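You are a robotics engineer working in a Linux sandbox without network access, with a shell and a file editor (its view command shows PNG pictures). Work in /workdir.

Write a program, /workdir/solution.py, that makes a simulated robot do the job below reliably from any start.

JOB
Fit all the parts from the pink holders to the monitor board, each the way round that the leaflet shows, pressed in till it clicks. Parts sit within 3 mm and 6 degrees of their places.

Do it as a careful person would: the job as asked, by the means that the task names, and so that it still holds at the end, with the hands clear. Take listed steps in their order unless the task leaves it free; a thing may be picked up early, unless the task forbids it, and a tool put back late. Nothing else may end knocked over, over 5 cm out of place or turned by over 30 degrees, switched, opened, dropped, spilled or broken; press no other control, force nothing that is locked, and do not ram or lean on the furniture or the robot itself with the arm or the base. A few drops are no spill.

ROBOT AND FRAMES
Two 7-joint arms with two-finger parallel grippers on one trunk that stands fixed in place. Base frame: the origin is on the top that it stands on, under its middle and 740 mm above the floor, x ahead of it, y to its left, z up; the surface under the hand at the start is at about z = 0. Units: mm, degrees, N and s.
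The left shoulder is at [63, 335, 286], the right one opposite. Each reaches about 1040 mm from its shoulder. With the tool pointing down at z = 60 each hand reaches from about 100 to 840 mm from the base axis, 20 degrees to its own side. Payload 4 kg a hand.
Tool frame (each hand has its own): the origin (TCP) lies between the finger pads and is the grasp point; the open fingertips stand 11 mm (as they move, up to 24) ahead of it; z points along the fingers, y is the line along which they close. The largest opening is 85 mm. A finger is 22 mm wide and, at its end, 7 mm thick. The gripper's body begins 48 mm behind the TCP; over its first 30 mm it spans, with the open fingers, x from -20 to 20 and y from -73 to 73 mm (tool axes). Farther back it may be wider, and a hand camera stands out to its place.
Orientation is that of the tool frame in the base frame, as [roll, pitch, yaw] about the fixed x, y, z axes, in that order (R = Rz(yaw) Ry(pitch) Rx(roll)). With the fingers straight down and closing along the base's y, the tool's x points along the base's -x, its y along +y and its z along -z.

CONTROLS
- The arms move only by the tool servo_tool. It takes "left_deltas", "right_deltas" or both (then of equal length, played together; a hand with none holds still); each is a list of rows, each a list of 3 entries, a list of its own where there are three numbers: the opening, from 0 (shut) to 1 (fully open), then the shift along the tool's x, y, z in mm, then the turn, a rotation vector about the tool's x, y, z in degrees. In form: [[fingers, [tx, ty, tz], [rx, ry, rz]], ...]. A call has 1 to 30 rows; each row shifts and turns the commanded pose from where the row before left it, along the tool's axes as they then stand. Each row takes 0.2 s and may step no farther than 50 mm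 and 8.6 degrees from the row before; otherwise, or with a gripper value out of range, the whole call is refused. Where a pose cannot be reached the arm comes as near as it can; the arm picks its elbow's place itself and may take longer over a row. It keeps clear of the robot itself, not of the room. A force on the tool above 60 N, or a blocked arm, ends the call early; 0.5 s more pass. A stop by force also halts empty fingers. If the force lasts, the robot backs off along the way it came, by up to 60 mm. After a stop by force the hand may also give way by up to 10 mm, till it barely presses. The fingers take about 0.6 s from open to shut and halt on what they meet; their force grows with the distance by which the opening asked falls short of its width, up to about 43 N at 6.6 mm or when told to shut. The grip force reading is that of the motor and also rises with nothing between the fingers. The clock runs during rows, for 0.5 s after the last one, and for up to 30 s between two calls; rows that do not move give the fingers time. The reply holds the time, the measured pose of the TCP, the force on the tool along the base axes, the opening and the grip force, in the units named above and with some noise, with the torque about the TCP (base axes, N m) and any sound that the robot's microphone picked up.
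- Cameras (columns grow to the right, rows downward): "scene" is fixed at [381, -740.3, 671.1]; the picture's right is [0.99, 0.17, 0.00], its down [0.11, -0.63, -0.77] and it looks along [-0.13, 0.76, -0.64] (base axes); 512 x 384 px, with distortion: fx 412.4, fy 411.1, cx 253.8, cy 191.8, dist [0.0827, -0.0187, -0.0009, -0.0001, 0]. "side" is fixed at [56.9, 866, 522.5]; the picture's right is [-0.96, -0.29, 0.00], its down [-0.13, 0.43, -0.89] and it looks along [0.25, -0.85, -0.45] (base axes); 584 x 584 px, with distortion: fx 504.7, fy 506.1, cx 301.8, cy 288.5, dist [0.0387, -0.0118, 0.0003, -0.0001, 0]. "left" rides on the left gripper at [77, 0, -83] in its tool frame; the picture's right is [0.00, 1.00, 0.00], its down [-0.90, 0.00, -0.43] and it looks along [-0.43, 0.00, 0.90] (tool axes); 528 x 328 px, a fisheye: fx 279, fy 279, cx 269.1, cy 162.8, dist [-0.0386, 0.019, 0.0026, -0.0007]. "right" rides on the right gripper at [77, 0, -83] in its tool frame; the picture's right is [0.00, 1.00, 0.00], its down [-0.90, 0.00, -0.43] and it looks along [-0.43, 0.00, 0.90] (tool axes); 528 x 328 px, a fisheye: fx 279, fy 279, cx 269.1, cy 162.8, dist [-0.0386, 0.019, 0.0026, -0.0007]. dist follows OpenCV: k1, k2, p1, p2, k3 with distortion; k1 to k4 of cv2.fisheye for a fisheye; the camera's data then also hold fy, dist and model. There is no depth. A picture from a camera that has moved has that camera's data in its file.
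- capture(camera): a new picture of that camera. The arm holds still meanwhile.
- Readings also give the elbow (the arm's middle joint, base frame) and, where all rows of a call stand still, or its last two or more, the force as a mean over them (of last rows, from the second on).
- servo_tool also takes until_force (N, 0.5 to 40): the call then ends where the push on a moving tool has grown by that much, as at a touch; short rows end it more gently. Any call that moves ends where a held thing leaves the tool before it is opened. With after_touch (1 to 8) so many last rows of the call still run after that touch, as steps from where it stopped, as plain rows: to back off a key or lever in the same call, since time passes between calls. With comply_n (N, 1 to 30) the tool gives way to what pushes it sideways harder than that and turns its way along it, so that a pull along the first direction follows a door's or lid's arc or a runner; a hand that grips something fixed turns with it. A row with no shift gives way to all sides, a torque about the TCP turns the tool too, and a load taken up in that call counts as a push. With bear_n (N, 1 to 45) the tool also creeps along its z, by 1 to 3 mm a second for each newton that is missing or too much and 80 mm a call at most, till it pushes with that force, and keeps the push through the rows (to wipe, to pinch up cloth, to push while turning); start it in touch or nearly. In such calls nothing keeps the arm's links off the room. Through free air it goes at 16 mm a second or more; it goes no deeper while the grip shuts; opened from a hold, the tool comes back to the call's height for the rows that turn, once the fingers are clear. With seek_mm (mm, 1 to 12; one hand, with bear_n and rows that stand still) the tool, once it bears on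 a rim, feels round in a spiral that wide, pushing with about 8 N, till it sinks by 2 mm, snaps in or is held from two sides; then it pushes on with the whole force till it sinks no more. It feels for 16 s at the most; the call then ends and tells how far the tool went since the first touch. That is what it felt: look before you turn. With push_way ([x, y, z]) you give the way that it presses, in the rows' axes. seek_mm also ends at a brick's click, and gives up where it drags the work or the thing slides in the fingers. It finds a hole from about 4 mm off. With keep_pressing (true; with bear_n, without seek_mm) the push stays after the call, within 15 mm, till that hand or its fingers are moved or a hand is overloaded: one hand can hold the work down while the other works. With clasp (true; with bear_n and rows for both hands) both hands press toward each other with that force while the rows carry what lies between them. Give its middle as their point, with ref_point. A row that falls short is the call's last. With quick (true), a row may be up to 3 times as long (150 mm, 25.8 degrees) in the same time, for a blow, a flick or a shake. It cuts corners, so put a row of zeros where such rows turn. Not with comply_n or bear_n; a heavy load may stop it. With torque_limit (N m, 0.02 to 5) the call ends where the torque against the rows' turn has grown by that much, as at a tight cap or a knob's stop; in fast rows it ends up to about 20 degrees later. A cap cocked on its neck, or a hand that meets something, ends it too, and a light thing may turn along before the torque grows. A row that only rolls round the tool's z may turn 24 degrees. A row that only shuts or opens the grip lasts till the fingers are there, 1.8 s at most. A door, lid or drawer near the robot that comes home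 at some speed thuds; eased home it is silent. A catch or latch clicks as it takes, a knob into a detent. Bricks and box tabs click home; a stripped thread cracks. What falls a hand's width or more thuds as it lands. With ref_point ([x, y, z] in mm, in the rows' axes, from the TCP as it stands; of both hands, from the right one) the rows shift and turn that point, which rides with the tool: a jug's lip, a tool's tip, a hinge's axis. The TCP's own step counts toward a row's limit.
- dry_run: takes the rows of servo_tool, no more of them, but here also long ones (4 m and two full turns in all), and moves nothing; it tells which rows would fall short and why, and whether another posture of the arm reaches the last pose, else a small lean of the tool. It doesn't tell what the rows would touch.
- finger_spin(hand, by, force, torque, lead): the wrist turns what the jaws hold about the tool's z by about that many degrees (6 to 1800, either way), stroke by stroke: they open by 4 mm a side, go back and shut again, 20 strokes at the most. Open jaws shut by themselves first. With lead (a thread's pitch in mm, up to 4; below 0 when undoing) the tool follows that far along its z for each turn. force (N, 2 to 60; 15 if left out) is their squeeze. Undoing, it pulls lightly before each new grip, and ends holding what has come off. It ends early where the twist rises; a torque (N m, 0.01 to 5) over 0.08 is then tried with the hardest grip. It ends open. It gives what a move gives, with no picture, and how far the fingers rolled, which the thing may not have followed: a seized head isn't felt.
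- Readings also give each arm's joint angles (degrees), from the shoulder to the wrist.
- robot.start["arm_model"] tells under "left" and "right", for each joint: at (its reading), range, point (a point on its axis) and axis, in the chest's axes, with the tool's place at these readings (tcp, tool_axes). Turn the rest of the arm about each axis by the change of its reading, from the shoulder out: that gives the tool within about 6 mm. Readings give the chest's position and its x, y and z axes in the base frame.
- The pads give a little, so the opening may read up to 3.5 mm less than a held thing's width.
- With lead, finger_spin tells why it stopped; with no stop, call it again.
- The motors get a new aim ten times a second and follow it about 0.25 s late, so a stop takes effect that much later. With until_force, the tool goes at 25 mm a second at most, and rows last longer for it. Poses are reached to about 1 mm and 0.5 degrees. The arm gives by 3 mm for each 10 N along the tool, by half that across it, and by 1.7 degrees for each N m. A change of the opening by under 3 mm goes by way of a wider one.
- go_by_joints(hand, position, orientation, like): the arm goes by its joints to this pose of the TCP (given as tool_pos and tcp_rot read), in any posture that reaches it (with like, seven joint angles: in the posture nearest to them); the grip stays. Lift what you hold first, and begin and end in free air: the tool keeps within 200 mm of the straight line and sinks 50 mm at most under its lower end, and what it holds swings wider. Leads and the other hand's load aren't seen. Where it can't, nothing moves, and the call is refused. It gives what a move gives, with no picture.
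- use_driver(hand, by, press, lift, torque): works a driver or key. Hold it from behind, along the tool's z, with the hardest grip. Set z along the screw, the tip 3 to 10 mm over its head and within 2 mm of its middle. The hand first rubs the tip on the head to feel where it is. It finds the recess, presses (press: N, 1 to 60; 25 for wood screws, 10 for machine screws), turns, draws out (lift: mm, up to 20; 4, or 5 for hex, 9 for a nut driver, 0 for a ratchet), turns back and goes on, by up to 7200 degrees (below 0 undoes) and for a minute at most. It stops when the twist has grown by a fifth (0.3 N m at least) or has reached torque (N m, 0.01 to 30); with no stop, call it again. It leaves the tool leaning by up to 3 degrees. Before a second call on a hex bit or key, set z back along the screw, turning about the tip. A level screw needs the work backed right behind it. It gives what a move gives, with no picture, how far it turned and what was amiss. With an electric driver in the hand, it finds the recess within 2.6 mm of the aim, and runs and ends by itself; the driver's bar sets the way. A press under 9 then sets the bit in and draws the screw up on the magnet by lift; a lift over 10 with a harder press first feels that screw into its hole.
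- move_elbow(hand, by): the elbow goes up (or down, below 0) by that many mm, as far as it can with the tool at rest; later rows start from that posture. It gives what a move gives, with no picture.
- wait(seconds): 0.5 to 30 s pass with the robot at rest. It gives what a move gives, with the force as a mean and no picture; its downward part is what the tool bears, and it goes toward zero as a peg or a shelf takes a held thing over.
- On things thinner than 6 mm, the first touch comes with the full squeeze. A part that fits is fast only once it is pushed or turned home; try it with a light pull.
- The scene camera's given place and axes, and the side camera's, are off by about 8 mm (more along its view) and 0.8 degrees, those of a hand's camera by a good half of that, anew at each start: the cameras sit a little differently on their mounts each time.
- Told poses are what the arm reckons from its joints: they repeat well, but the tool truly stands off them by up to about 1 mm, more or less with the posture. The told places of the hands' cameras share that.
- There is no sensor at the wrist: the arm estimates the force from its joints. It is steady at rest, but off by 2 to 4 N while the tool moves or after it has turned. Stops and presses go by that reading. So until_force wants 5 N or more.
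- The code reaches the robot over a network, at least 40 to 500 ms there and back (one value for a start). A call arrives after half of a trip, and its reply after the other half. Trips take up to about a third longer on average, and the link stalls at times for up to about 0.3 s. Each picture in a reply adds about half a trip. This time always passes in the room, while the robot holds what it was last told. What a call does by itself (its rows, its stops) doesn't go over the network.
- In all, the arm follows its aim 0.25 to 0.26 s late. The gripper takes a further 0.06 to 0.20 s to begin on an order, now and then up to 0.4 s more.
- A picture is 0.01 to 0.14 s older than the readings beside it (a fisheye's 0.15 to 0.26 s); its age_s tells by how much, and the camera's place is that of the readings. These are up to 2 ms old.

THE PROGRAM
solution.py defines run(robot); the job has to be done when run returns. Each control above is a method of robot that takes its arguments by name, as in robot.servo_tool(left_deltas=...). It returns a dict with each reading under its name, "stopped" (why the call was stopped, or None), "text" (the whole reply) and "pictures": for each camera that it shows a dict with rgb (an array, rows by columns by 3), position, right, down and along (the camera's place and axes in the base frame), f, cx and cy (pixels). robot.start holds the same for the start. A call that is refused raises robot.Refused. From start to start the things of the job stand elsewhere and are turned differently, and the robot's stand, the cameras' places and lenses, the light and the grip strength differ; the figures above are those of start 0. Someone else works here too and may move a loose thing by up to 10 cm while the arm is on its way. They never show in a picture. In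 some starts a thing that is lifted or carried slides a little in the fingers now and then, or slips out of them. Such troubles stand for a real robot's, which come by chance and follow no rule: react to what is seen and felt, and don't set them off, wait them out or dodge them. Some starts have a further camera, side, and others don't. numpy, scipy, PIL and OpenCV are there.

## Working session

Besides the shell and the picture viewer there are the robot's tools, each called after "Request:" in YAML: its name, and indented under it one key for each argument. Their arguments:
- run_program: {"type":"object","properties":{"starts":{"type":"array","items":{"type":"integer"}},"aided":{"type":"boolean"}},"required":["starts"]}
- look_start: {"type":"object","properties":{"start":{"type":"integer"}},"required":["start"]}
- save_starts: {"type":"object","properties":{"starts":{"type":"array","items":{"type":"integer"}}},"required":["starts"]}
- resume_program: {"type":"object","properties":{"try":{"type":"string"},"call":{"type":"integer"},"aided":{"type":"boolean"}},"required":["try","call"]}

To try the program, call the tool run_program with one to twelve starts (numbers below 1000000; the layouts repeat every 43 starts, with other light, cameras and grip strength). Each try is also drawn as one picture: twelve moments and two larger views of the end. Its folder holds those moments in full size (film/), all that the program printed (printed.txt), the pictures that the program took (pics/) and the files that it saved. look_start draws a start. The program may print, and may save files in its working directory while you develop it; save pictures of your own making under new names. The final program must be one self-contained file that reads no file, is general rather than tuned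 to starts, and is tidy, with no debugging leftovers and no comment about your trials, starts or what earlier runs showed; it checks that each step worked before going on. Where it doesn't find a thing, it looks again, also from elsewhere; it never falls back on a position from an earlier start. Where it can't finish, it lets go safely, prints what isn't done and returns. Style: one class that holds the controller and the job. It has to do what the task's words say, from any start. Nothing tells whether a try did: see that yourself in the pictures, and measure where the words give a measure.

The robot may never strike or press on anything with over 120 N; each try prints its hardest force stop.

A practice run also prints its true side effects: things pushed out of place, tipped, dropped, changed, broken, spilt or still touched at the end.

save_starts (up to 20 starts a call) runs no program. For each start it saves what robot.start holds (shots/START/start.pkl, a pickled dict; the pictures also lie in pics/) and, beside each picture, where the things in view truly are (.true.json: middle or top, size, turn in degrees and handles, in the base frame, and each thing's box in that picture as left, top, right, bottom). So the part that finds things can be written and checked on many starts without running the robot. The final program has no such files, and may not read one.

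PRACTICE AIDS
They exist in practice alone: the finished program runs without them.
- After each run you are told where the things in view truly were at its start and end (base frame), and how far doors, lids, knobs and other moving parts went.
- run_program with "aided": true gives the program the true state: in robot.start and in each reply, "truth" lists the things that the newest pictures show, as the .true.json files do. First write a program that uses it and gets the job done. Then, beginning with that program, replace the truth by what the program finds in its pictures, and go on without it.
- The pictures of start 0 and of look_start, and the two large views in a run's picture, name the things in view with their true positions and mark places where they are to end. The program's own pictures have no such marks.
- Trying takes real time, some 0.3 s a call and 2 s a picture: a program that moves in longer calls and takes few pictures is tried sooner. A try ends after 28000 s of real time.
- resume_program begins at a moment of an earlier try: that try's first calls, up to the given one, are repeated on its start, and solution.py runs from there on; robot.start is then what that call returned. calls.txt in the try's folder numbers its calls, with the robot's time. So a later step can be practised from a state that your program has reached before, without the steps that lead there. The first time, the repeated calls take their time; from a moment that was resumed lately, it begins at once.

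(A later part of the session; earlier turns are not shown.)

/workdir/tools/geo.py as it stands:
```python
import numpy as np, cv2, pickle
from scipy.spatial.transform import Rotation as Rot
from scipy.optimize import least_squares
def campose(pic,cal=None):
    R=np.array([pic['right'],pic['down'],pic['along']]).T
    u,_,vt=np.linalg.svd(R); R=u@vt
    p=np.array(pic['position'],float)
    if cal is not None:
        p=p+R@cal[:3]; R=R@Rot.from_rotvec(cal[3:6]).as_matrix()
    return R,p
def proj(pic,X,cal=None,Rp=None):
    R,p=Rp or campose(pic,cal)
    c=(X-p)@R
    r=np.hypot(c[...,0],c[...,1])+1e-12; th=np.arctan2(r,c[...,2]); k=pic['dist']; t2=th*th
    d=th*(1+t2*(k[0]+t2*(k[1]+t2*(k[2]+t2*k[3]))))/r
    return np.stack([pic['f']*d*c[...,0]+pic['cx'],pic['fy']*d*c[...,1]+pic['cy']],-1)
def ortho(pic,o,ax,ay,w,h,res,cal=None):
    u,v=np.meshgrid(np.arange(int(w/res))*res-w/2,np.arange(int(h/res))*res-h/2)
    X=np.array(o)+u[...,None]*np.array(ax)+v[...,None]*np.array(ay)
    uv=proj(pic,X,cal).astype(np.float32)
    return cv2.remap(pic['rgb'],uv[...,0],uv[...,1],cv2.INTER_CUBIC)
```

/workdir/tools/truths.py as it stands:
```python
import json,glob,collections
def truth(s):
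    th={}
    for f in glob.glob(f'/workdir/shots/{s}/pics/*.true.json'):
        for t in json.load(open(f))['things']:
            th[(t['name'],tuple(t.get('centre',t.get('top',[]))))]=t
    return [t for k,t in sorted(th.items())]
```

View /workdir/view/m.png

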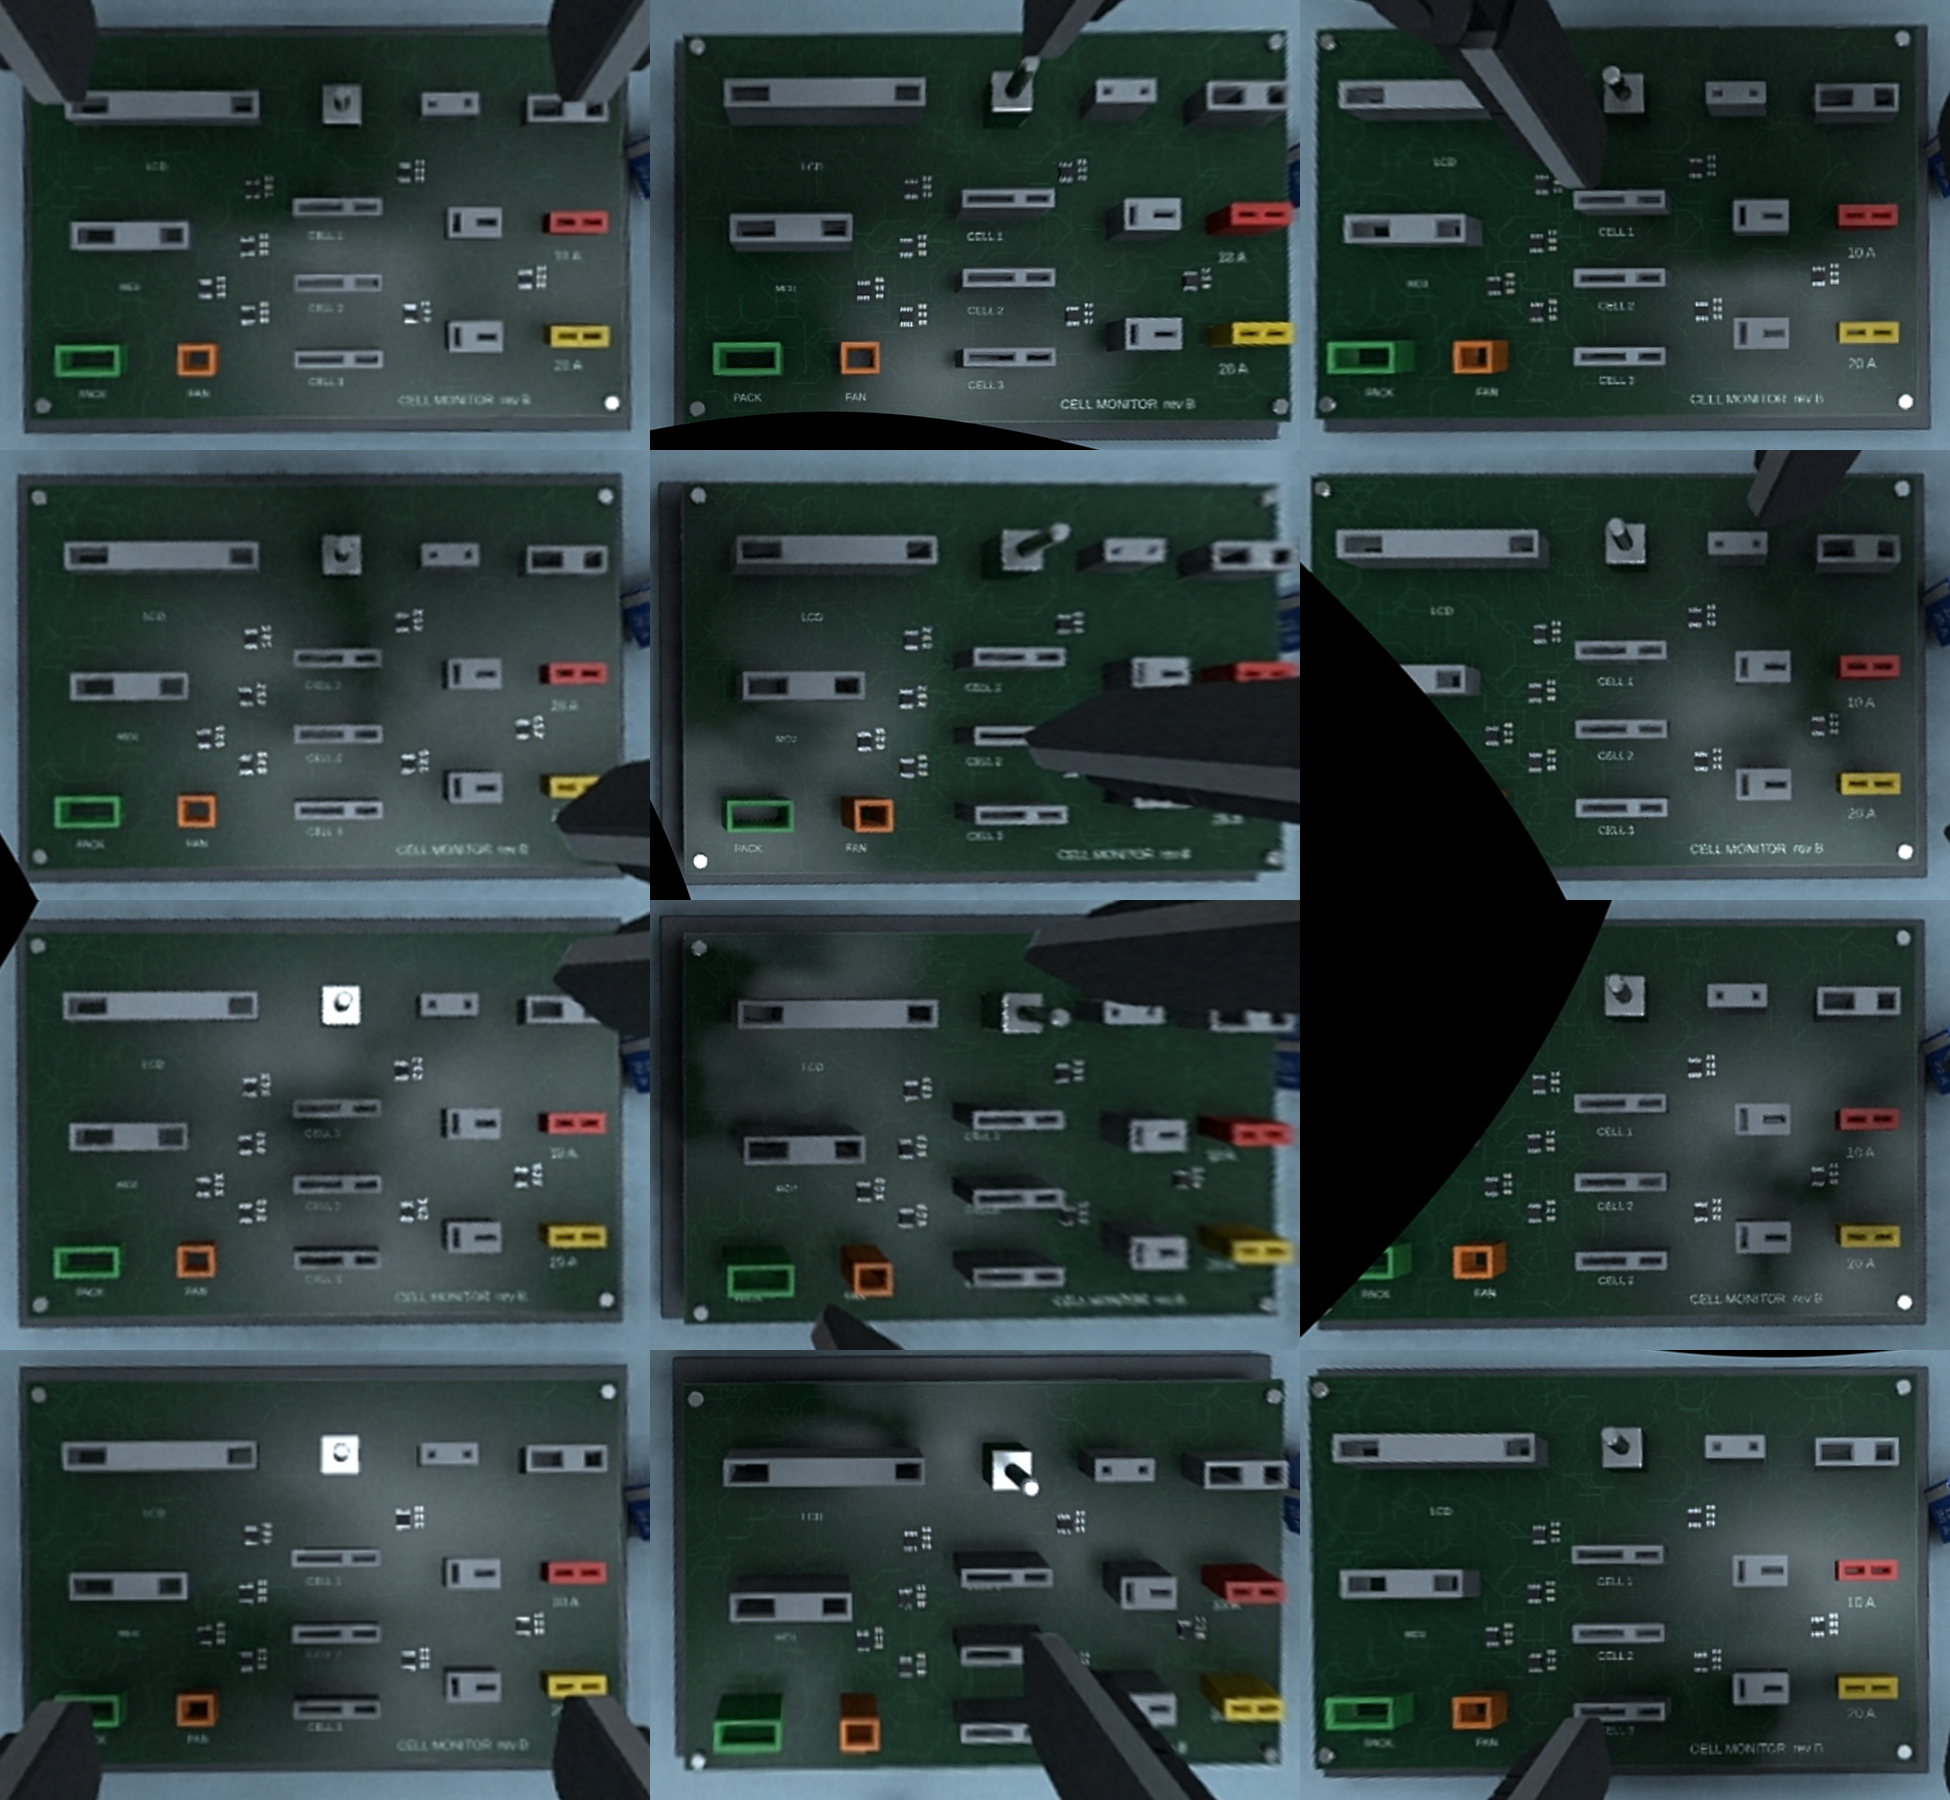

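```bash
cd /workdir; cat > tools/fitboard.py <<'E'
import sys; sys.path.insert(0,'/workdir/tools')
from geo import *
from scipy.ndimage import map_coordinates
L=pickle.load(open('runs/006_start11/log.pkl','rb'))
V=[L[i][1] for i in range(12)]
B=np.array([305,5,0.]); RB=np.array([[0,1,0],[-1,0,0],[0,0,1.]])
# px boxes from view 9
raw={'lcd':(62,257,93,119),'knob':(321,359,85,123),'buz':(419,477,94,115),'clock':(526,607,95,122),'mcu':(70,187,223,250),'c1':(292,380,200,217),'c2':(293,380,275,292),'c3':(293,381,351,368),'r1':(446,500,209,238),'r2':(446,501,323,351),'f1':(549,607,212,233),'f2':(549,607,326,347),'pack':(55,119,345,375),'fan':(178,215,345,375)}
names=list(raw)
P=np.array([[((a+b)/2-325)*.4/1.04,(225-(c+d)/2)*.4/1.04,24.5,(b-a)*.4/1.04,(d-c)*.4/1.04] for a,b,c,d in raw.values()])
def samples(P):
    X=[];N=[];I=[]
    for i,(x,y,z,w,h) in enumerate(P):
        for (nx,ny) in ((1,0),(-1,0),(0,1),(0,-1)):
            l=P0[i][4] if nx else P0[i][3]
            for t in np.linspace(-.35,.35,max(3,int(l/3))):
                X.append([x+nx*w/2+abs(ny)*t*w,y+ny*h/2+abs(nx)*t*h,z]);N.append([nx,ny,0]);I.append(i)
    return np.array(X)@RB.T+B,np.array(N)@RB.T,np.array(I)
P0=P.copy(); cal=np.zeros(6); dv=np.zeros((12,3))
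G=[cv2.GaussianBlur(p['rgb'].astype(np.float32).max(2),(0,0),0.6) for p in V]
for it,rng in enumerate((7,5,4,3,2,2,1.5)):
    X,N,I=samples(P); obs=[]
    for k,(p,g) in enumerate(zip(V,G)):
        uv=proj(p,X+dv[k],cal); T=np.cross(N,[0,0,1.]); t=proj(p,X+dv[k]+T*.1,cal)-uv; n=np.stack([t[:,1],-t[:,0]],1); n/=np.linalg.norm(n,axis=1)[:,None]
        n*=np.sign(((proj(p,X+dv[k]+N*.1,cal)-uv)*n).sum(1))[:,None]
        s=np.arange(-rng,rng+.01,.1); q=uv[:,None]+s[None,:,None]*n[:,None]
        f=lambda q: map_coordinates(g,[q[...,1],q[...,0]],order=3,mode='nearest')
        d=f(q-.5*n[:,None])-f(q+.5*n[:,None]); j=d.argmax(1)
        ok=(d.max(1)>7)&(j>0)&(j<len(s)-1)&(uv[:,0]>8)&(uv[:,0]<520)&(uv[:,1]>8)&(uv[:,1]<320)
        obs.append((ok,q[np.arange(len(j)),j],n))
    def res(x):
        c=x[:6]; d=x[6:42].reshape(12,3); PP=x[42:].reshape(-1,5) if it>1 else P
        X,_,_=samples(PP); r=[]
        for k,(p,(ok,q,n)) in enumerate(zip(V,obs)): r.append(((proj(p,X+d[k],c)-q)*n).sum(1)[ok])
        return np.concatenate(r+[d.ravel()*3,(x[42:]-P.ravel())*1e-3])
    o=least_squares(res,np.r_[cal,dv.ravel(),P.ravel()],loss='cauchy',f_scale=max(.3,rng/6),x_scale='jac',max_nfev=15)
    cal=o.x[:6]; dv=o.x[6:42].reshape(12,3); P=o.x[42:].reshape(-1,5)
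    print(it,len(o.fun),np.median(abs(o.fun)).round(3),cal[:3].round(2),np.degrees(cal[3:]).round(2))
print(dv.round(2))
for n,p in zip(names,P): print(n,p.round(2))
pickle.dump((cal,dv,P),open('tools/cal11.pkl','wb'))
E
python3 tools/fitboard.py
```

```text
0 3970 0.324 [-0.03  0.02  1.94] [-0.06  0.02 -0.05]
1 3968 0.248 [-0.63 -2.47  3.58] [-0.69  0.21 -0.02]
2 4024 0.111 [-0.06 -1.48  7.28] [-0.57  0.09  0.31]
3 4017 0.103 [-0.19 -1.59  9.99] [-0.58  0.1   0.3 ]
4 4001 0.102 [-0.17 -1.57 10.08] [-0.58  0.09  0.3 ]
5 4000 0.101 [-0.17 -1.58 10.08] [-0.58  0.1   0.3 ]
6 3995 0.101 [-0.17 -1.57 10.11] [-0.58  0.1   0.3 ]
[[ 0.03  0.01 -0.02]
 [-0.02  0.04 -0.11]
 [ 0.1  -0.02  0.05]
 [-0.06  0.02  0.04]
 [-0.15 -0.   -0.06]
 [ 0.18 -0.02  0.14]
 [ 0.01  0.05 -0.08]
 [-0.26 -0.33 -0.06]
 [ 0.03 -0.03  0.17]
 [ 0.1   0.13  0.05]
 [-0.3  -0.03 -0.03]
 [-0.21 -0.02  0.3 ]]
lcd [-60.16  44.45  24.67  71.04   9.92]
knob [ 6.12 44.47 24.32 13.85 13.95]
buz [46.12 44.54 24.38 21.11  8.06]
clock [89.31 42.52 24.39 29.66  9.97]
mcu [-72.14  -3.5   24.52  43.07   9.92]
c1 [ 4.34  6.46 24.51 32.38  6.48]
c2 [  4.37 -21.51  24.44  32.37   6.51]
c3 [  4.38 -49.48  24.38  32.29   6.46]
r1 [54.8   0.52 24.45 19.59 11.08]
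r2 [ 54.81 -41.48  24.38  19.65  11.15]
f1 [93.06  0.53 24.33 21.01  7.44]
f2 [ 93.02 -41.44  24.34  21.03   7.46]
pack [-87.81 -49.52  24.5   23.67  11.43]
fan [-47.84 -49.47  24.45  13.59  11.31]
```

```bash
cd /workdir; cat > tools/comp.py <<'E'
import sys; sys.path.insert(0,'/workdir/tools')
from geo import *
L=pickle.load(open('runs/006_start11/log.pkl','rb'))
V=[L[i][1] for i in range(12)]
cal,dv,P=pickle.load(open('tools/cal11.pkl','rb'))
res=0.125
B=np.array([305+.5,5-.12,24.4])
O=np.array([ortho(p,B+dv[k],[0,-1,0],[-1,0,0],240,130,res,cal) for k,p in enumerate(V)]).astype(np.float32)
im=np.median(O[[1,2,4,5,7,8,10,11]],0)
im=np.clip(im*1.5,0,255).astype(np.uint8)[:,:,::-1].copy()
for x in range(-110,120,10):
    u=int((x+120)/res); cv2.line(im,(u,0),(u,12),(0,255,255)); cv2.putText(im,str(x),(u-12,28),0,.45,(0,255,255))
for y in range(-60,70,10):
    v=int((65-y)/res); cv2.line(im,(0,v),(12,v),(0,255,255)); cv2.putText(im,str(y),(14,v+4),0,.45,(0,255,255))
cv2.imwrite('view/m.png',im)
E
python3 tools/comp.py
```

```text
(no output)
```

View /workdir/view/m.png

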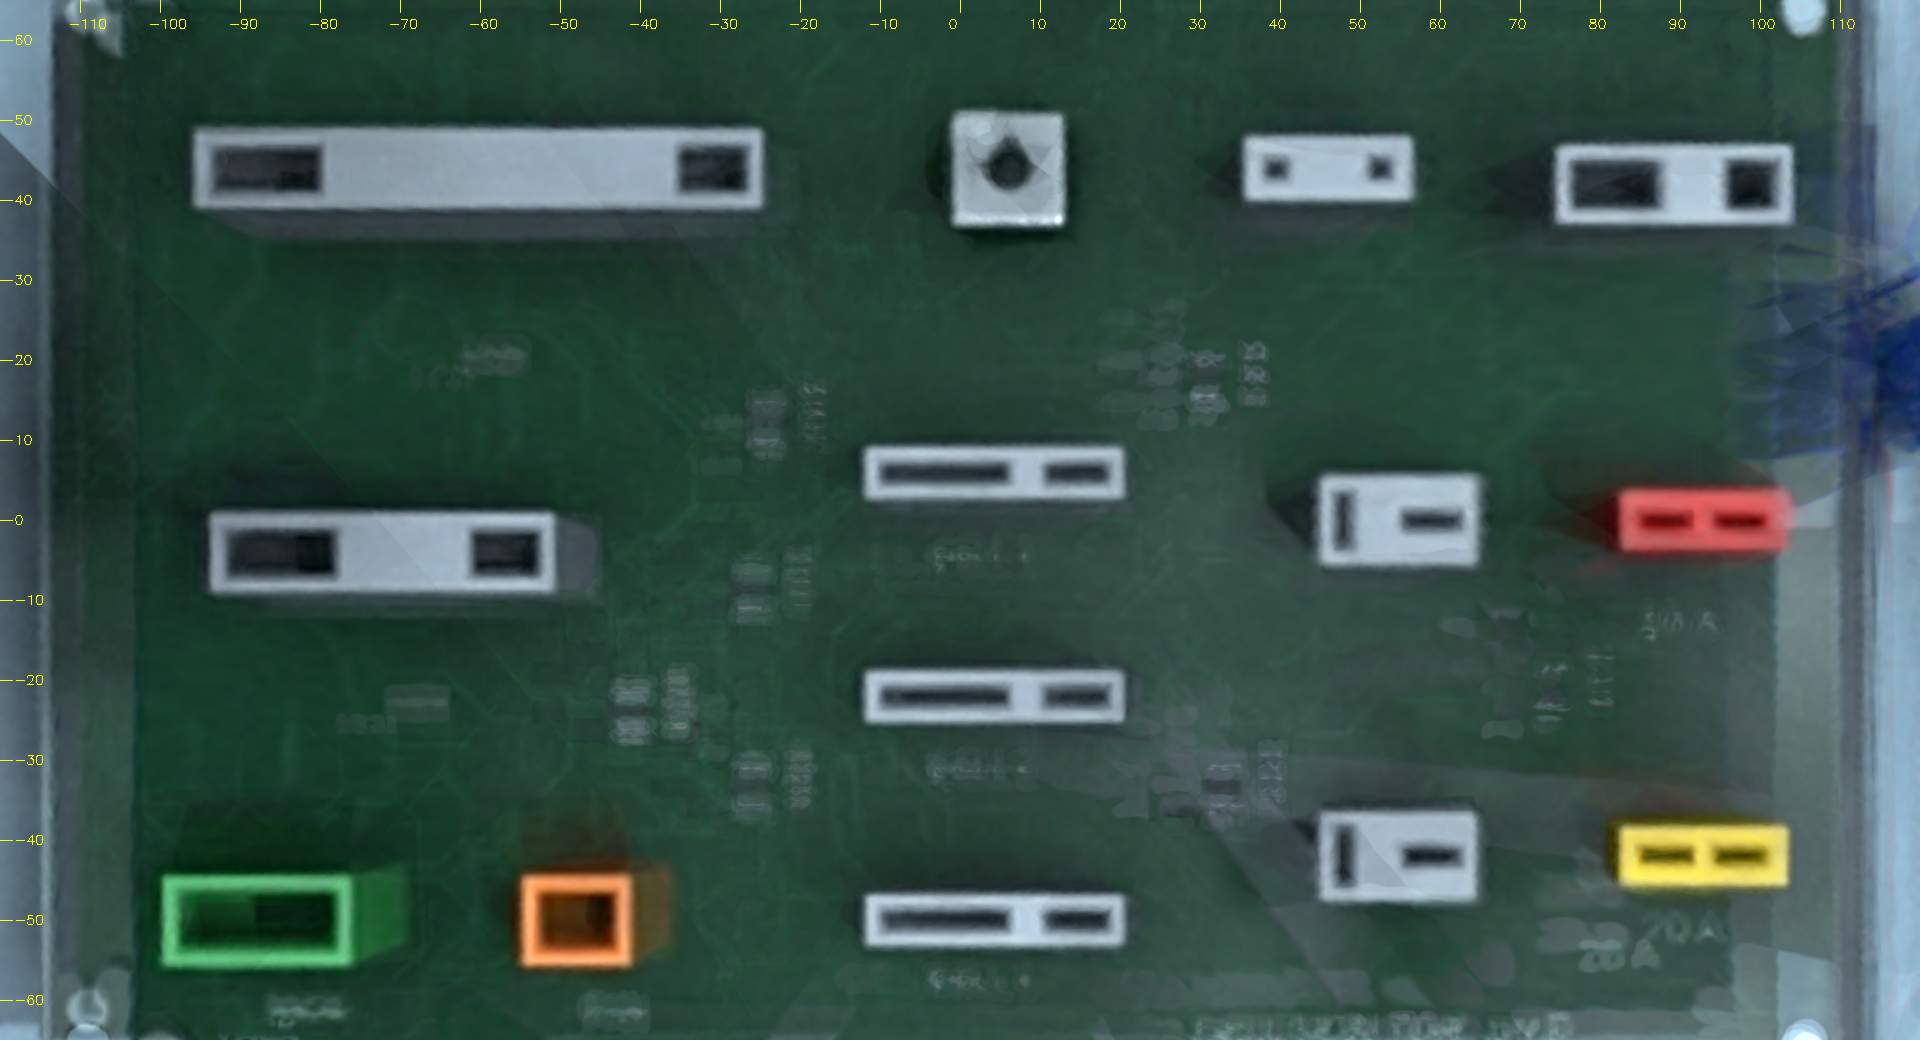

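```bash
cd /workdir; python3 - <<'E'
import pickle,numpy as np
from scipy.spatial.transform import Rotation as Rot
np.set_printoptions(precision=2,suppress=True,linewidth=150)
for s in (0,11):
  d=pickle.load(open(f'shots/{s}/start.pkl','rb'))
  for h in ('left','right'):
    m=d['arm_model'][h]
    R=np.eye(3);t=np.zeros(3)
    print(s,h,m['at'])
    for i in range(7):
        a=np.array(m['axis'][i]);p=np.array(m['point'][i])
        print('  ',R@a,R@p+t)
        r=Rot.from_rotvec(a*-m['at'][i],degrees=True).as_matrix()
        t=R@(p-r@p)+t; R=R@r
    print('  tcp',R@m['tcp']+t,(R@np.array(m['tool_axes']).T).ravel())
for s in range(45):
    d=pickle.load(open(f'shots/{s}/start.pkl','rb'))
    print(s,np.round(d['left_joint angles']),np.round(d['left_tool_pos']),np.round(d['right_joint angles']),np.round(d['right_tool_pos']),'side' in d['pictures'])
E
```

```text
0 left [32.69, 24.24, 63.22, 85.31, -21.6, 83.69, -149.22]
   [ 0.  0. -1.] [  60.   330.  -128.3]
   [0. 1. 0.] [ 60.01 335.35   0.  ]
   [-0.  0.  1.] [ 59.96 341.7  210.43]
   [-0.  1.  0.] [ 59.98 335.37 420.8 ]
   [-0. -0.  1.] [ 60.05 328.96 629.25]
   [0. 1. 0.] [ 60.02 328.75 735.17]
   [ 0. -0.  1.] [ 60.01 328.51 902.57]
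  tcp [  59.94  328.49 1044.67] [-1. -0.  0.  0. -1. -0.  0. -0.  1.]
0 right [19.76, 10.98, -21.54, 88.28, 4.13, 81.45, 138.62]
   [0. 0. 1.] [  60.  -330.  -128.3]
   [-0.  1.  0.] [  59.97 -335.41    0.  ]
   [ 0. -0. -1.] [  60.01 -341.75  210.46]
   [-0.  1. -0.] [  59.95 -335.39  420.76]
   [ 0.  0. -1.] [  59.93 -328.93  629.22]
   [0. 1. 0.] [  59.9  -328.76  735.14]
   [ 0. -0. -1.] [  59.85 -328.59  902.64]
  tcp [  59.87 -328.52 1044.64] [-1.  0. -0. -0. -1.  0. -0.  0.  1.]
11 left [25.11, 21.81, 59.83, 102.66, -20.36, 67.31, -138.96]
   [ 0.  0. -1.] [  60.   330.  -128.3]
   [-0.  1.  0.] [ 60.   335.41   0.  ]
   [ 0. -0.  1.] [ 59.99 341.79 210.46]
   [-0.  1.  0.] [ 59.94 335.38 420.76]
   [ 0. -0.  1.] [ 59.9  328.98 629.25]
   [-0.  1.  0.] [ 59.97 328.86 735.15]
   [ 0. -0.  1.] [ 59.99 328.68 902.55]
  tcp [  60.03  328.69 1044.65] [-1.  0.  0. -0. -1. -0.  0. -0.  1.]
11 right [37.96, 16.25, -6.46, 80.47, 1.81, 83.35, 135.63]
   [0. 0. 1.] [  60.  -330.  -128.3]
   [-0.  1.  0.] [  60.02 -335.34    0.  ]
   [-0. -0. -1.] [  59.99 -341.68  210.4 ]
   [-0.  1. -0.] [  59.95 -335.38  420.79]
   [-0.  0. -1.] [  60.03 -329.03  629.29]
   [-0.  1.  0.] [  60.03 -328.88  735.22]
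   [-0.  0. -1.] [  60.05 -328.68  902.62]
  tcp [  60.05 -328.75 1044.72] [-1. -0.  0.  0. -1. -0.  0. -0.  1.]
0 [  33.   24.   63.   85.  -22.   84. -149.] [486. 396. 321.] [ 20.  11. -22.  88.   4.  81. 139.] [364. -98. 344.] True
1 [  -7.   13.   28.   97.   -6.   72. -143.] [398. 520. 288.] [ 54.  26.   5.  66.  -2.  87. 130.] [370.  65. 337.] True
2 [-34.  31. -60.  84.  27.  80. 153.] [503. 306. 291.] [ 21.  23. -16.  78.   6.  80. 142.] [453. -83. 311.] True
3 [  -4.   29.   34.   84.  -17.   72. -140.] [501. 536. 239.] [ 43.  19.  -3.  81.   1.  79. 134.] [376. -13. 315.] True
4 [-27.  30. -64.  80.  26.  87. 144.] [488. 240. 331.] [  7.  23. -33.  85.  13.  76. 139.] [ 447. -110.  289.] True
5 [  31.   21.   64.   88.  -19.   83. -146.] [462. 424. 327.] [ 18.  23. -21.  78.   8.  81. 141.] [453. -83. 316.] True
6 [116. -38.  82. 103.  38.  85. 140.] [416. 349. 287.] [ 22.  22. -16.  76.   6.  82. 142.] [453. -80. 324.] True
7 [-28.  34. -70.  82.  32.  86. 139.] [490. 235. 312.] [ -4.  34. -43.  81.  24.  74. 140.] [ 521. -156.  241.] True
8 [  -8.   13.   29.   90.   -6.   78. -142.] [406. 535. 321.] [ 51.  27.   2.  83.  -1.  70. 131.] [374.  40. 245.] True
9 [   8.   28.   42.   84.  -19.   75. -144.] [511. 483. 259.] [ 47.  24.  -1.  83.   0.  74. 132.] [376.  21. 272.] True
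10 [ -4.   9. -23. 101.   4.  71. 160.] [396. 232. 289.] [ 36.  16.  -8.  83.   2.  81. 136.] [373. -47. 335.] True
11 [  25.   22.   60.  103.  -20.   67. -139.] [432. 454. 242.] [ 38.  16.  -6.  80.   2.  83. 136.] [374. -39. 344.] True
12 [ 11.  24. -30.  84.  12.  75. 138.] [450.  94. 283.] [-29.  26. -56.  93.  22.  73. 150.] [ 472. -270.  266.] True
13 [120. -42.  76.  98.  41.  94. 135.] [424. 342. 316.] [ 12.  35. -27.  68.  15.  81. 143.] [535. -93. 276.] True
14 [  -5.   28.   36.   87.  -17.   70. -137.] [475. 553. 241.] [ 46.  22.   0.  85.   0.  72. 134.] [377.   4. 272.] True
15 [   0.    8.   31.   92.   -4.   81. -149.] [393. 489. 343.] [ 48.  21.   2.  76.  -0.  83. 134.] [377.  11. 329.] True
16 [  18.   22.   36.   92.  -14.   71. -160.] [492. 383. 260.] [ 44.  21.  -2.  87.   1.  72. 134.] [376. -10. 270.] True
17 [   9.   25.   36.   78.  -14.   82. -154.] [523. 438. 309.] [ 42.  19.  -3.  83.   1.  78. 135.] [376. -19. 310.] True
18 [   4.   36.   39.   74.  -22.   78. -146.] [566. 485. 247.] [ 40.  19.  -5.  86.   2.  75. 135.] [376. -27. 295.] True
19 [  20.   29.   58.   93.  -25.   73. -138.] [482. 466. 248.] [ 43.  19.  -2.  80.   1.  80. 134.] [376. -13. 321.] True
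20 [  28.   14.   52.   90.  -11.   81. -156.] [440. 410. 336.] [ 47.  21.   1.  76.  -0.  84. 134.] [377.   4. 335.] True
21 [-38.  31. -88.  95.  32.  85. 127.] [405. 217. 315.] [ 11.  25. -30.  86.  13.  73. 138.] [450. -96. 269.] True
22 [  19.   40.   64.   78.  -36.   83. -136.] [553. 463. 253.] [ 35.  16.  -9.  88.   3.  76. 136.] [372. -51. 304.] True
23 [ -32.   24.   10.   86.   -4.   70. -138.] [428. 619. 251.] [ 48.  22.   1.  76.  -0.  82. 133.] [376.  12. 325.] True
24 [  11.   13.   35.   97.   -8.   73. -155.] [433. 439. 291.] [ 48.  24.  -0.  81.   0.  74. 131.] [375.  28. 276.] True
25 [119. -44.  72.  96.  41.  98. 134.] [417. 349. 335.] [ 25.  29. -18.  80.   9.  72. 137.] [459. -40. 249.] True
26 [  28.   29.   56.   80.  -24.   83. -152.] [525. 380. 304.] [ 13.  26. -28.  87.  13.  70. 137.] [451. -88. 245.] True
27 [  33.   17.   66.   93.  -16.   80. -146.] [433. 436. 322.] [ 20.  22. -17.  78.   6.  81. 142.] [451. -86. 316.] True
28 [  -5.   32.   38.   79.  -20.   75. -137.] [512. 559. 245.] [ 47.  23.  -1.  83.   0.  74. 133.] [376.  13. 275.] True
29 [  28.   23.   52.   82.  -18.   84. -156.] [502. 376. 328.] [ 35.  15.  -9.  85.   2.  80. 136.] [373. -52. 325.] True
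30 [ -18.   29.   28.   76.  -14.   79. -134.] [473. 614. 284.] [ 51.  26.   1.  71.  -0.  83. 130.] [372.  52. 320.] True
31 [ 11.  24. -28.  89.  11.  71. 140.] [447. 110. 261.] [-29.  31. -67.  81.  28.  86. 143.] [ 487. -243.  326.] True
32 [-21.  24. -41.  96.  17.  67. 155.] [473. 268. 242.] [ -3.  19. -39.  88.  12.  77. 143.] [ 434. -151.  308.] True
33 [-29.  29. -57.  94.  25.  72. 147.] [475. 264. 252.] [ -0.  22. -37.  92.  14.  71. 141.] [ 437. -144.  266.] True
34 [  17.   16.   48.  101.  -13.   69. -146.] [425. 461. 263.] [ 46.  23.  -1.  84.   0.  73. 133.] [376.   8. 275.] True
35 [  26.   27.   55.   85.  -22.   79. -150.] [511. 401. 286.] [ 44.  22.  -2.  88.   1.  71. 134.] [376.  -7. 263.] True
36 [119. -43.  72.  95.  41.  99. 134.] [420. 345. 340.] [ 24.  26. -16.  80.   7.  74. 139.] [456. -56. 271.] True
37 [  58.   21.   78.   90.  -21.   86. -159.] [449. 306. 340.] [  0.  24. -43.  84.  16.  79. 137.] [ 444. -120.  305.] True
38 [  23.   21.   57.   92.  -18.   77. -143.] [454. 458. 293.] [ 25.  27. -16.  80.   7.  74. 139.] [457. -52. 266.] True
39 [  36.   30.   66.   85.  -28.   83. -150.] [513. 361. 294.] [ -2.  20. -40.  86.  13.  78. 141.] [ 437. -143.  308.] True
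40 [-47.  36. -82.  96.  36.  80. 139.] [449. 307. 272.] [  5.  24. -34.  90.  14.  70. 139.] [ 443. -122.  258.] True
41 [  14.   18.   36.   92.  -11.   74. -157.] [473. 417. 284.] [ 45.  20.  -1.  76.   0.  84. 134.] [376.  -2. 337.] True
42 [  27.   33.   57.   86.  -28.   76. -148.] [534. 391. 249.] [ 43.  20.  -1.  90.   0.  70. 136.] [375. -24. 262.] True
43 [-56.  31. -84.  98.  31.  80. 147.] [428. 336. 290.] [ 22.  28. -20.  82.  10.  72. 137.] [457. -54. 253.] True
44 [ -12.    7.   26.   92.   -3.   82. -142.] [361. 534. 348.] [ 53.  26.   4.  71.  -2.  84. 131.] [373.  53. 322.] True
```

```bash
cd /workdir; cat > tools/base.py <<'E'
import numpy as np, cv2, math, pickle, time, os
from scipy.spatial.transform import Rotation as Rot
np.set_printoptions(precision=2,suppress=True,linewidth=170)
DOWN=np.diag([-1.0,1.0,-1.0])
def rz(d): return Rot.from_euler('z',d,degrees=True).as_matrix()
def ry(d): return Rot.from_euler('y',d,degrees=True).as_matrix()
def rx(d): return Rot.from_euler('x',d,degrees=True).as_matrix()
CAM=np.array([77,0,-83.]); AX=np.array([-0.43,0,0.903])
SIGN={'left':np.array([-1,1,1,1,1,1,1]),'right':np.array([1,1,-1,1,-1,1,-1])}
LIM=np.array([[-175,175],[-126,126],[-175,175],[2,145],[-175,175],[-117,117],[-175,175]])
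def zyz(M): return np.degrees(np.stack([np.arctan2(M[:,1,2],M[:,0,2]),np.arccos(np.clip(M[:,2,2],-1,1)),np.arctan2(M[:,2,1],-M[:,2,0])],1))
def postures(h,p,R):
    S=np.array([60,332*(1 if h=='left' else -1),285.7]); l1,l2,l3=420.8,314.4,309.5
    W=p-R[:,2]*l3; d=np.linalg.norm(W-S)
    if not 150<d<l1+l2-5: return np.zeros((0,7)),np.zeros(0)
    n=(W-S)/d; a=(d*d+l1*l1-l2*l2)/(2*d); r=math.sqrt(l1*l1-a*a)
    up=np.array([0,0,1.])-n*n[2]; up/=np.linalg.norm(up); psi=np.arange(-90,91,5.)
    E=S+a*n+r*(np.cos(np.radians(psi))[:,None]*up+np.sin(np.radians(psi))[:,None]*np.cross(n,up))
    u=(E-S)/l1; f=(W-E)/l2; y=np.cross(u,f); y/=np.linalg.norm(y,axis=1)[:,None]
    R3=np.stack([np.cross(y,u),y,u],2); R4=np.stack([np.cross(y,f),y,f],2)
    q=np.c_[zyz(R3),np.degrees(np.arccos((u*f).sum(1))),zyz(R4.transpose(0,2,1)@R@np.diag([-1,-1,1.]))]
    q2=q.copy(); q2[:,[4,6]]+=180; q2[:,5]*=-1
    q3=q.copy(); q3[:,[0,2]]+=180; q3[:,1]*=-1
    q4=q2.copy(); q4[:,[0,2]]+=180; q4[:,1]*=-1
    q=(np.vstack([q,q2,q3,q4])*SIGN[h]+180)%360-180
    m=np.minimum(q-LIM[:,0],LIM[:,1]-q).min(1)
    cost=np.tile(psi,4)**2/900+np.maximum(0,25-m)**2/60+(q[:,0]/120)**2+(q[:,2]/120)**2+(q[:,4]/120)**2
    ok=m>3; o=np.argsort(cost[ok])
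    return q[ok][o],cost[ok][o]
class Ctl:
    def __init__(s,robot):
        s.r=robot; s.last=robot.start; s.grip={'left':1.0,'right':1.0}; s.log=[]
    def pose(s,h):
        return np.array(s.last[h+'_tool_pos'],float), Rot.from_euler('xyz',s.last[h+'_tcp_rot'],degrees=True).as_matrix()
    def rows(s,h,p,R,g,step=45,turn=8):
        p0,R0=s.pose(h); p=np.array(p,float)
        rv=Rot.from_matrix(R0.T@R).as_rotvec(degrees=True)
        n=max(1,math.ceil(np.linalg.norm(p-p0)/step),math.ceil(np.linalg.norm(rv)/turn))
        out=[]; Rc=R0
        for i in range(n):
            out.append([g,(Rc.T@(p-p0)/n).tolist(),(rv/n).tolist()])
            Rc=Rc@Rot.from_rotvec(rv/n,degrees=True).as_matrix()
        return out
    def servo(s,h,rows,**kw):
        s.last=s.r.servo_tool(**{h+'_deltas':rows},**kw); return s.last
    def move(s,h,p,R=None,g=None,step=45,turn=8,**kw):
        if R is None: R=s.pose(h)[1]
        if g is not None: s.grip[h]=g
        rows=s.rows(h,p,R,s.grip[h],step,turn)
        if not kw: rows+=[[s.grip[h],[0,0,0],[0,0,0]]]*2
        for i in range(0,len(rows),30):
            s.servo(h,rows[i:i+30],**kw)
            if s.last['stopped']: print('STOP',s.last['stopped']); break
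        return s.last
    def fingers(s,h,g):
        s.grip[h]=g; return s.servo(h,[[g,[0,0,0],[0,0,0]]]*3)
    def go(s,h,p,R):
        p=np.array(p,float); q,c=postures(h,p,R)
        if not len(q): print('no posture',h,p); return False
        t=s.last['t']; q0=np.array(s.last[h+'_joint angles'])
        try: s.last=s.r.go_by_joints(hand=h,position=p.tolist(),orientation=Rot.from_matrix(R).as_euler('xyz',degrees=True).tolist(),like=q[0].tolist())
        except s.r.Refused as e: print('REFUSED',h,p,q[0],e); return False
        print('go',h,p,'dq',np.abs(q[0]-q0).max().round(),'dt',round(s.last['t']-t,1),'err',(s.pose(h)[0]-p),'q',q[0].round(),(np.array(s.last[h+'_joint angles'])-q[0]).round(),s.last['stopped'])
        return True
    def snap(s,h,name):
        s.last=s.r.wait(seconds=0.5)
        r=s.r.capture(camera=h)
        pic=r['pictures'][h]
        s.log.append((name,pic,{k:v for k,v in r.items() if k!='pictures'}))
        return pic
    def save(s): pickle.dump(s.log,open('log.pkl','wb'))
    def show(s,h,tag=''):
        l=s.last; print(tag,l['t'],l[h+'_tool_pos'],l[h+'_tcp_rot'],'F',l[h+'_ft_force'],'open',l[h+'_opening'],l[h+'_grasp_force'],l['stopped'],{k:v for k,v in l.items() if not k.startswith(('left','right','chest')) and k not in('t','text','stopped','truth','pictures')})
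def tip(w): return 11+math.sqrt(57.5**2-(w/2-5.7)**2)-44
E
cat tools/base.py > solution.py; cat >> solution.py <<'E'
def run(robot):
    c=Ctl(robot)
    T={}
    for t in robot.start['truth']: T.setdefault(t['name'],[]).append(t)
    c.go('right',[330,-350,250],rz(90)@DOWN)
    print(c.last['text'])
    c.go('left',[330,200,200],DOWN)
    h='left'; c.show(h)
    for i in range(3): c.servo(h,[[1,[0,0,0],[0,0,0]]]); c.show(h,'zero')
    for i in range(4): c.servo(h,[[1,[0.2,0,0],[0,0,0]]]); c.show(h,'.2')
    c.servo(h,[[1,[0,45,0],[0,0,0]]]*3); c.show(h,'135')
    for i in range(2): c.servo(h,[[1,[0,0,0],[0,0,0]]]); c.show(h,'zero')
    c.servo(h,[[1,[0,-45,0],[0,0,0]]]*3); c.show(h,'-135')
    for i in range(2): c.last=robot.wait(seconds=.5); c.show(h,'wait')
    for g in (.8,.6,.4,.2,.1,0,.3): c.fingers(h,g); c.show(h,g); c.snap(h,'open')
    # showroom: right camera looks along +y
    Rr=rz(90)@ry(-55)@DOWN
    cam=np.array([330,-60,200.])
    ax=Rr@AX
    c.fingers('right',1)
    c.go('right',cam-Rr@CAM,Rr)
    spot=cam+ax*95+Rr@np.array([.903,0,.43])*15
    print(spot)
    c.save()
E
```

```text
(no output)
```

Request:
run_program:
  starts: [11]
  aided: true

```text
start 11: the program ran to its end; ended at 74 s after 38 calls; force stops 0; side effects: none; picture: runs/007_start11/film.png
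truly, at the start (base frame, mm): cell sensing card middle [275.0, 277.0, 26.0], turned -90.0 degrees; cell sensing card middle [395.0, -267.0, 26.0], turned 90.0 degrees; cell sensing card middle [333.0, -267.0, 26.0], turned -90.0 degrees; purple controller module middle [18.0, 173.0, 9.0], turned 20.0 degrees; display module middle [332.0, 367.0, 10.0], turned -156.0 degrees; red clock module middle [525.0, -315.0, 8.0], turned 151.0 degrees; round black buzzer middle [377.0, 305.0, 16.0], turned 145.0 degrees; silver knob middle [159.0, 116.0, 9.0], turned 37.0 degrees; blue relay middle [481.0, 310.0, 17.0], turned 58.0 degrees; blue relay middle [333.0, -135.0, 10.0], turned -159.0 degrees; red blade fuse middle [189.0, 336.0, 2.0], turned -22.0 degrees; yellow blade fuse middle [121.0, -223.0, 2.0], turned 170.0 degrees; green terminal plug middle [149.0, -4.0, 12.0], turned -98.0 degrees; orange terminal plug middle [186.0, 31.0, 12.0], turned -60.0 degrees; monitor board leaflet middle [565.0, 24.0, 133.0], turned -90.0 degrees; monitor main board middle [305.0, 5.0, 19.0], turned -90.0 degrees
truly, at the end (base frame, mm): cell sensing card middle [275.0, 277.0, 26.0], turned -90.0 degrees; cell sensing card middle [395.0, -267.0, 26.0], turned 90.0 degrees; cell sensing card middle [333.0, -267.0, 26.0], turned -90.0 degrees; purple controller module middle [18.0, 173.0, 9.0], turned 20.0 degrees; display module middle [332.0, 367.0, 10.0], turned -156.0 degrees; red clock module middle [525.0, -315.0, 8.0], turned 151.0 degrees; round black buzzer middle [377.0, 305.0, 16.0], turned 145.0 degrees; silver knob middle [159.0, 116.0, 9.0], turned 37.0 degrees; blue relay middle [481.0, 310.0, 17.0], turned 58.0 degrees; blue relay middle [333.0, -135.0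, 10.0], turned -159.0 degrees; red blade fuse middle [189.0, 336.0, 2.0], turned -22.0 degrees; yellow blade fuse middle [121.0, -223.0, 2.0], turned 170.0 degrees; green terminal plug middle [149.0, -4.0, 12.0], turned -98.0 degrees; orange terminal plug middle [186.0, 31.0, 12.0], turned -60.0 degrees; pink parts holder middle [305.0, 237.0, 8.0], turned -90.0 degrees; monitor main board middle [305.0, 5.0, 19.0], turned -90.0 degrees
8, 0.06]
right_opening: 85.2
right_grasp_force: 0.2
right_joint angles: [6.4, -1.4, 10.8, 119.2, 0.2, 62.0, -85.6]
right_elbow: [52.1, -335.9, 707.1]
chest position: [0.1, -0.1, 285.6]
chest axes: [[1.0, 0.0, 0.0], [0.0, 1.0, 0.0], [0.0, 0.0, 1.0]]
go left [330. 200. 200.] dq 287.0 dt 15.1 err [-0.6  0.1 -0.3] q [ -0.   8. -30. 121.   5.  52. 148.] [ 0.  1.  1. -1.  1.  0. -0.] None
 27.0 [329.4, 200.1, 199.7] [179.7, 0.0, -179.9] F [-0.1, 0.2, -1.1] open 85.2 0.0 None {}
zero 27.8 [329.5, 200.1, 199.6] [179.7, 0.0, -179.8] F [-0.2, -0.2, -1.1] open 85.2 0.0 None {}
zero 28.6 [329.5, 200.2, 199.6] [179.7, 0.0, -179.8] F [-0.3, -0.2, -1.2] open 85.2 0.1 None {}
zero 29.4 [329.5, 200.2, 199.6] [179.7, 0.0, -179.8] F [-0.2, 0.3, -1.0] open 85.2 0.1 None {}
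.2 30.2 [329.4, 200.2, 199.6] [179.7, 0.0, -179.8] F [-0.3, 0.2, -1.1] open 85.2 0.0 None {}
.2 31.0 [329.5, 200.2, 199.6] [179.7, 0.0, -179.8] F [-0.5, 0.1, -0.9] open 85.2 0.0 None {}
.2 31.8 [329.5, 200.2, 199.6] [179.7, 0.0, -179.8] F [-0.3, 0.0, -1.2] open 85.2 0.0 None {}
.2 32.6 [329.5, 200.2, 199.6] [179.7, 0.0, -179.8] F [-0.3, 0.3, -0.9] open 85.2 0.0 None {}
135 34.6 [329.5, 334.4, 200.0] [179.9, 0.0, 180.0] F [0.0, 0.9, -0.8] open 85.2 0.0 None {}
zero 35.4 [329.4, 334.2, 199.9] [179.9, 0.0, 180.0] F [0.1, 0.8, -0.4] open 85.2 0.1 None {}
zero 36.2 [329.4, 334.2, 199.9] [179.9, 0.0, 180.0] F [-0.3, 1.1, -0.6] open 85.2 0.1 None {}
-135 38.2 [329.5, 200.5, 199.8] [179.9, 0.0, 180.0] F [0.3, 1.9, 0.1] open 85.2 0.1 None {}
wait 39.3 [329.4, 200.4, 199.7] [179.9, 0.0, 180.0] F [0.4, 2.0, 0.1] open 85.2 0.0 None {}
wait 40.4 [329.4, 200.4, 199.7] [179.9, 0.0, 180.0] F [0.1, 2.1, 0.2] open 85.2 0.1 None {}
0.8 42.8 [329.4, 200.4, 199.7] [179.9, 0.0, 180.0] F [0.3, 2.2, -0.2] open 68.5 0.1 None {}
0.6 45.6 [329.4, 200.4, 199.7] [179.9, 0.0, 180.0] F [0.5, 2.2, -0.4] open 51.1 0.0 None {}
0.4 48.5 [329.4, 200.4, 199.7] [179.9, 0.0, 180.0] F [0.6, 1.9, -0.1] open 34.4 0.0 None {}
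0.2 51.1 [329.4, 200.4, 199.7] [179.9, 0.0, 180.0] F [0.8, 1.8, -0.1] open 17.1 0.0 None {}
0.1 53.7 [329.4, 200.4, 199.6] [179.9, 0.0, 180.0] F [0.6, 1.7, 0.1] open 8.4 0.0 None {}
0 56.3 [329.4, 200.4, 199.6] [179.9, 0.0, 180.0] F [0.3, 1.6, 0.0] open 0.0 22.1 None {}
0.3 59.1 [329.4, 200.4, 199.6] [179.9, 0.0, 180.0] F [0.6, 1.8, -0.5] open 26.0 0.2 None {}
go right [330.    52.16 215.47] dq 233.0 dt 12.4 err [-0.2   0.04  0.13] q [ 26.  22.   0. 131.  85. -48. 147.] [-2. -0. -2. -0.  1.  1. -0.] None
[330.    31.22 169.46]
```

```bash
cd /workdir; cat tools/base.py > solution.py; cat >> solution.py <<'E'
def lookat(c,h,target,dist,yaw,pitch):
    R=rz(yaw)@ry(-pitch)@DOWN
    return c.go(h,np.array(target)-R@(CAM+AX*dist),R)
def run(robot):
    c=Ctl(robot)
    T={}
    for t in robot.start['truth']: T.setdefault(t['name'],[]).append(t)
    B=np.array(T['monitor main board'][0]['centre'])
    c.go('left',[330,380,250],rz(-90)@DOWN)
    h='left'
    for i in range(10): c.servo(h,[[1,[0.3,0,0],[0,0,0]]]); c.show(h,'.3')
    for yaw,pitch,d,off in ((0,-20,200,0),(90,10,170,-40),(180,-10,170,40),(120,-30,200,0)):
        lookat(c,'right',B+[0,off,0],d,yaw,pitch); c.snap('right','board')
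    c.go('right',[330,-300,220],rz(90)@DOWN)
    Rr=rz(90)@ry(-105)@rz(180)@DOWN
    spot=np.array([300,60,220.])
    pr=spot-Rr@np.array([57,0,-8.])
    for name,depth,w in (('cell sensing card',9,8),('display module',11,36),('purple controller module',9,28),('round black buzzer',8,23),('silver knob',8,20),('blue relay',12,16),('green terminal plug',7,12),('orange terminal plug',7,12),('red clock module',10,34)):
        ts=[t for t in T[name] if t['tilt']<3 and t['centre'][1]>-230 and t['centre'][0]>130 and math.hypot(t['centre'][0]-60,t['centre'][1]-330)>170]
        if not ts: print('skip',name); continue
        t=max(ts,key=lambda t:t['centre'][1]); P=np.array(t['centre']); top=t['foot_top_z'][1]
        print(name,t)
        c.go('left',[330,380,250],rz(-90)@DOWN)
        for yaw,pitch in ((60,-22),(150,-5)):
            if lookat(c,'right',P,135,yaw,pitch): c.snap('right',name+' top')
        c.go('right',[330,-300,220],rz(90)@DOWN)
        best=min((t['yaw'],t['yaw']+180),key=lambda y:min(list(postures('left',P+[0,0,20],rz(y)@DOWN)[1])+[99]))
        R=rz(best)@DOWN; g=np.array([P[0],P[1],top-depth+tip(w)])
        c.fingers('left',(w+16)/85)
        if not c.go('left',g+[0,0,90],R): continue
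        c.move('left',g,R,step=20); c.fingers('left',0); c.show('left','gripped')
        c.move('left',g+[0,0,15],R,step=3); c.show('left','lift')
        c.move('left',g+[0,0,120],R); c.snap('left',name+' own')
        c.go('left',spot+[0,120,tip(w)+3],rz(-90)@DOWN)
        if c.go('right',pr,Rr):
          for yaw,tilt in ((-90,0),(-135,0),(-180,0),(-225,0),(-270,0),(-270,50),(-180,50)):
            Rl=rx(-tilt)@rz(yaw)@DOWN
            p=spot-Rl@np.array([0,0,tip(w)+2])
            if yaw==-90: c.move('left',p,Rl)
            else: c.move('left',p,Rl,turn=8)
            print(np.array(c.last['left_tool_pos'])-p)
            c.snap('right',name+' held %d'%(best-t['yaw']))
            c.log[-1][2]['grasp']=(t,g,R)
          c.move('left',c.pose('left')[0]+[0,120,0])
        c.go('right',[330,-300,220],rz(90)@DOWN)
        c.go('left',g+[0,0,90],R); c.move('left',g+[0,0,.5],R,step=15); c.fingers('left',(w+16)/85); c.move('left',g+[0,0,90],R)
        c.save()
E
python3 - <<'E'
import sys; sys.path.insert(0,'/workdir/tools')
from truths import *
import math
for s in range(43):
    T=truth(s)
    ok={t['name'] for t in T if 'tilt' in t and t['tilt']<3 and t['centre'][1]>-230 and t['centre'][0]>130 and math.hypot(t['centre'][0]-60,t['centre'][1]-330)>170 and 'board' not in t['name'] and 'holder' not in t['name']}
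    if len(ok)>=7: print(s,len(ok),[n for n in ('display module','purple controller module','round black buzzer','silver knob','blue relay','green terminal plug','orange terminal plug','red clock module') if n not in ok])
E
```

```text
0 7 ['silver knob', 'red clock module']
4 7 ['green terminal plug', 'red clock module']
8 7 ['round black buzzer', 'red clock module']
9 7 ['silver knob', 'red clock module']
11 7 ['purple controller module', 'red clock module']
13 7 ['silver knob', 'red clock module']
15 7 ['silver knob', 'red clock module']
21 7 ['display module', 'red clock module']
30 8 ['red clock module']
39 7 ['display module', 'red clock module']
41 7 ['silver knob', 'red clock module']
```

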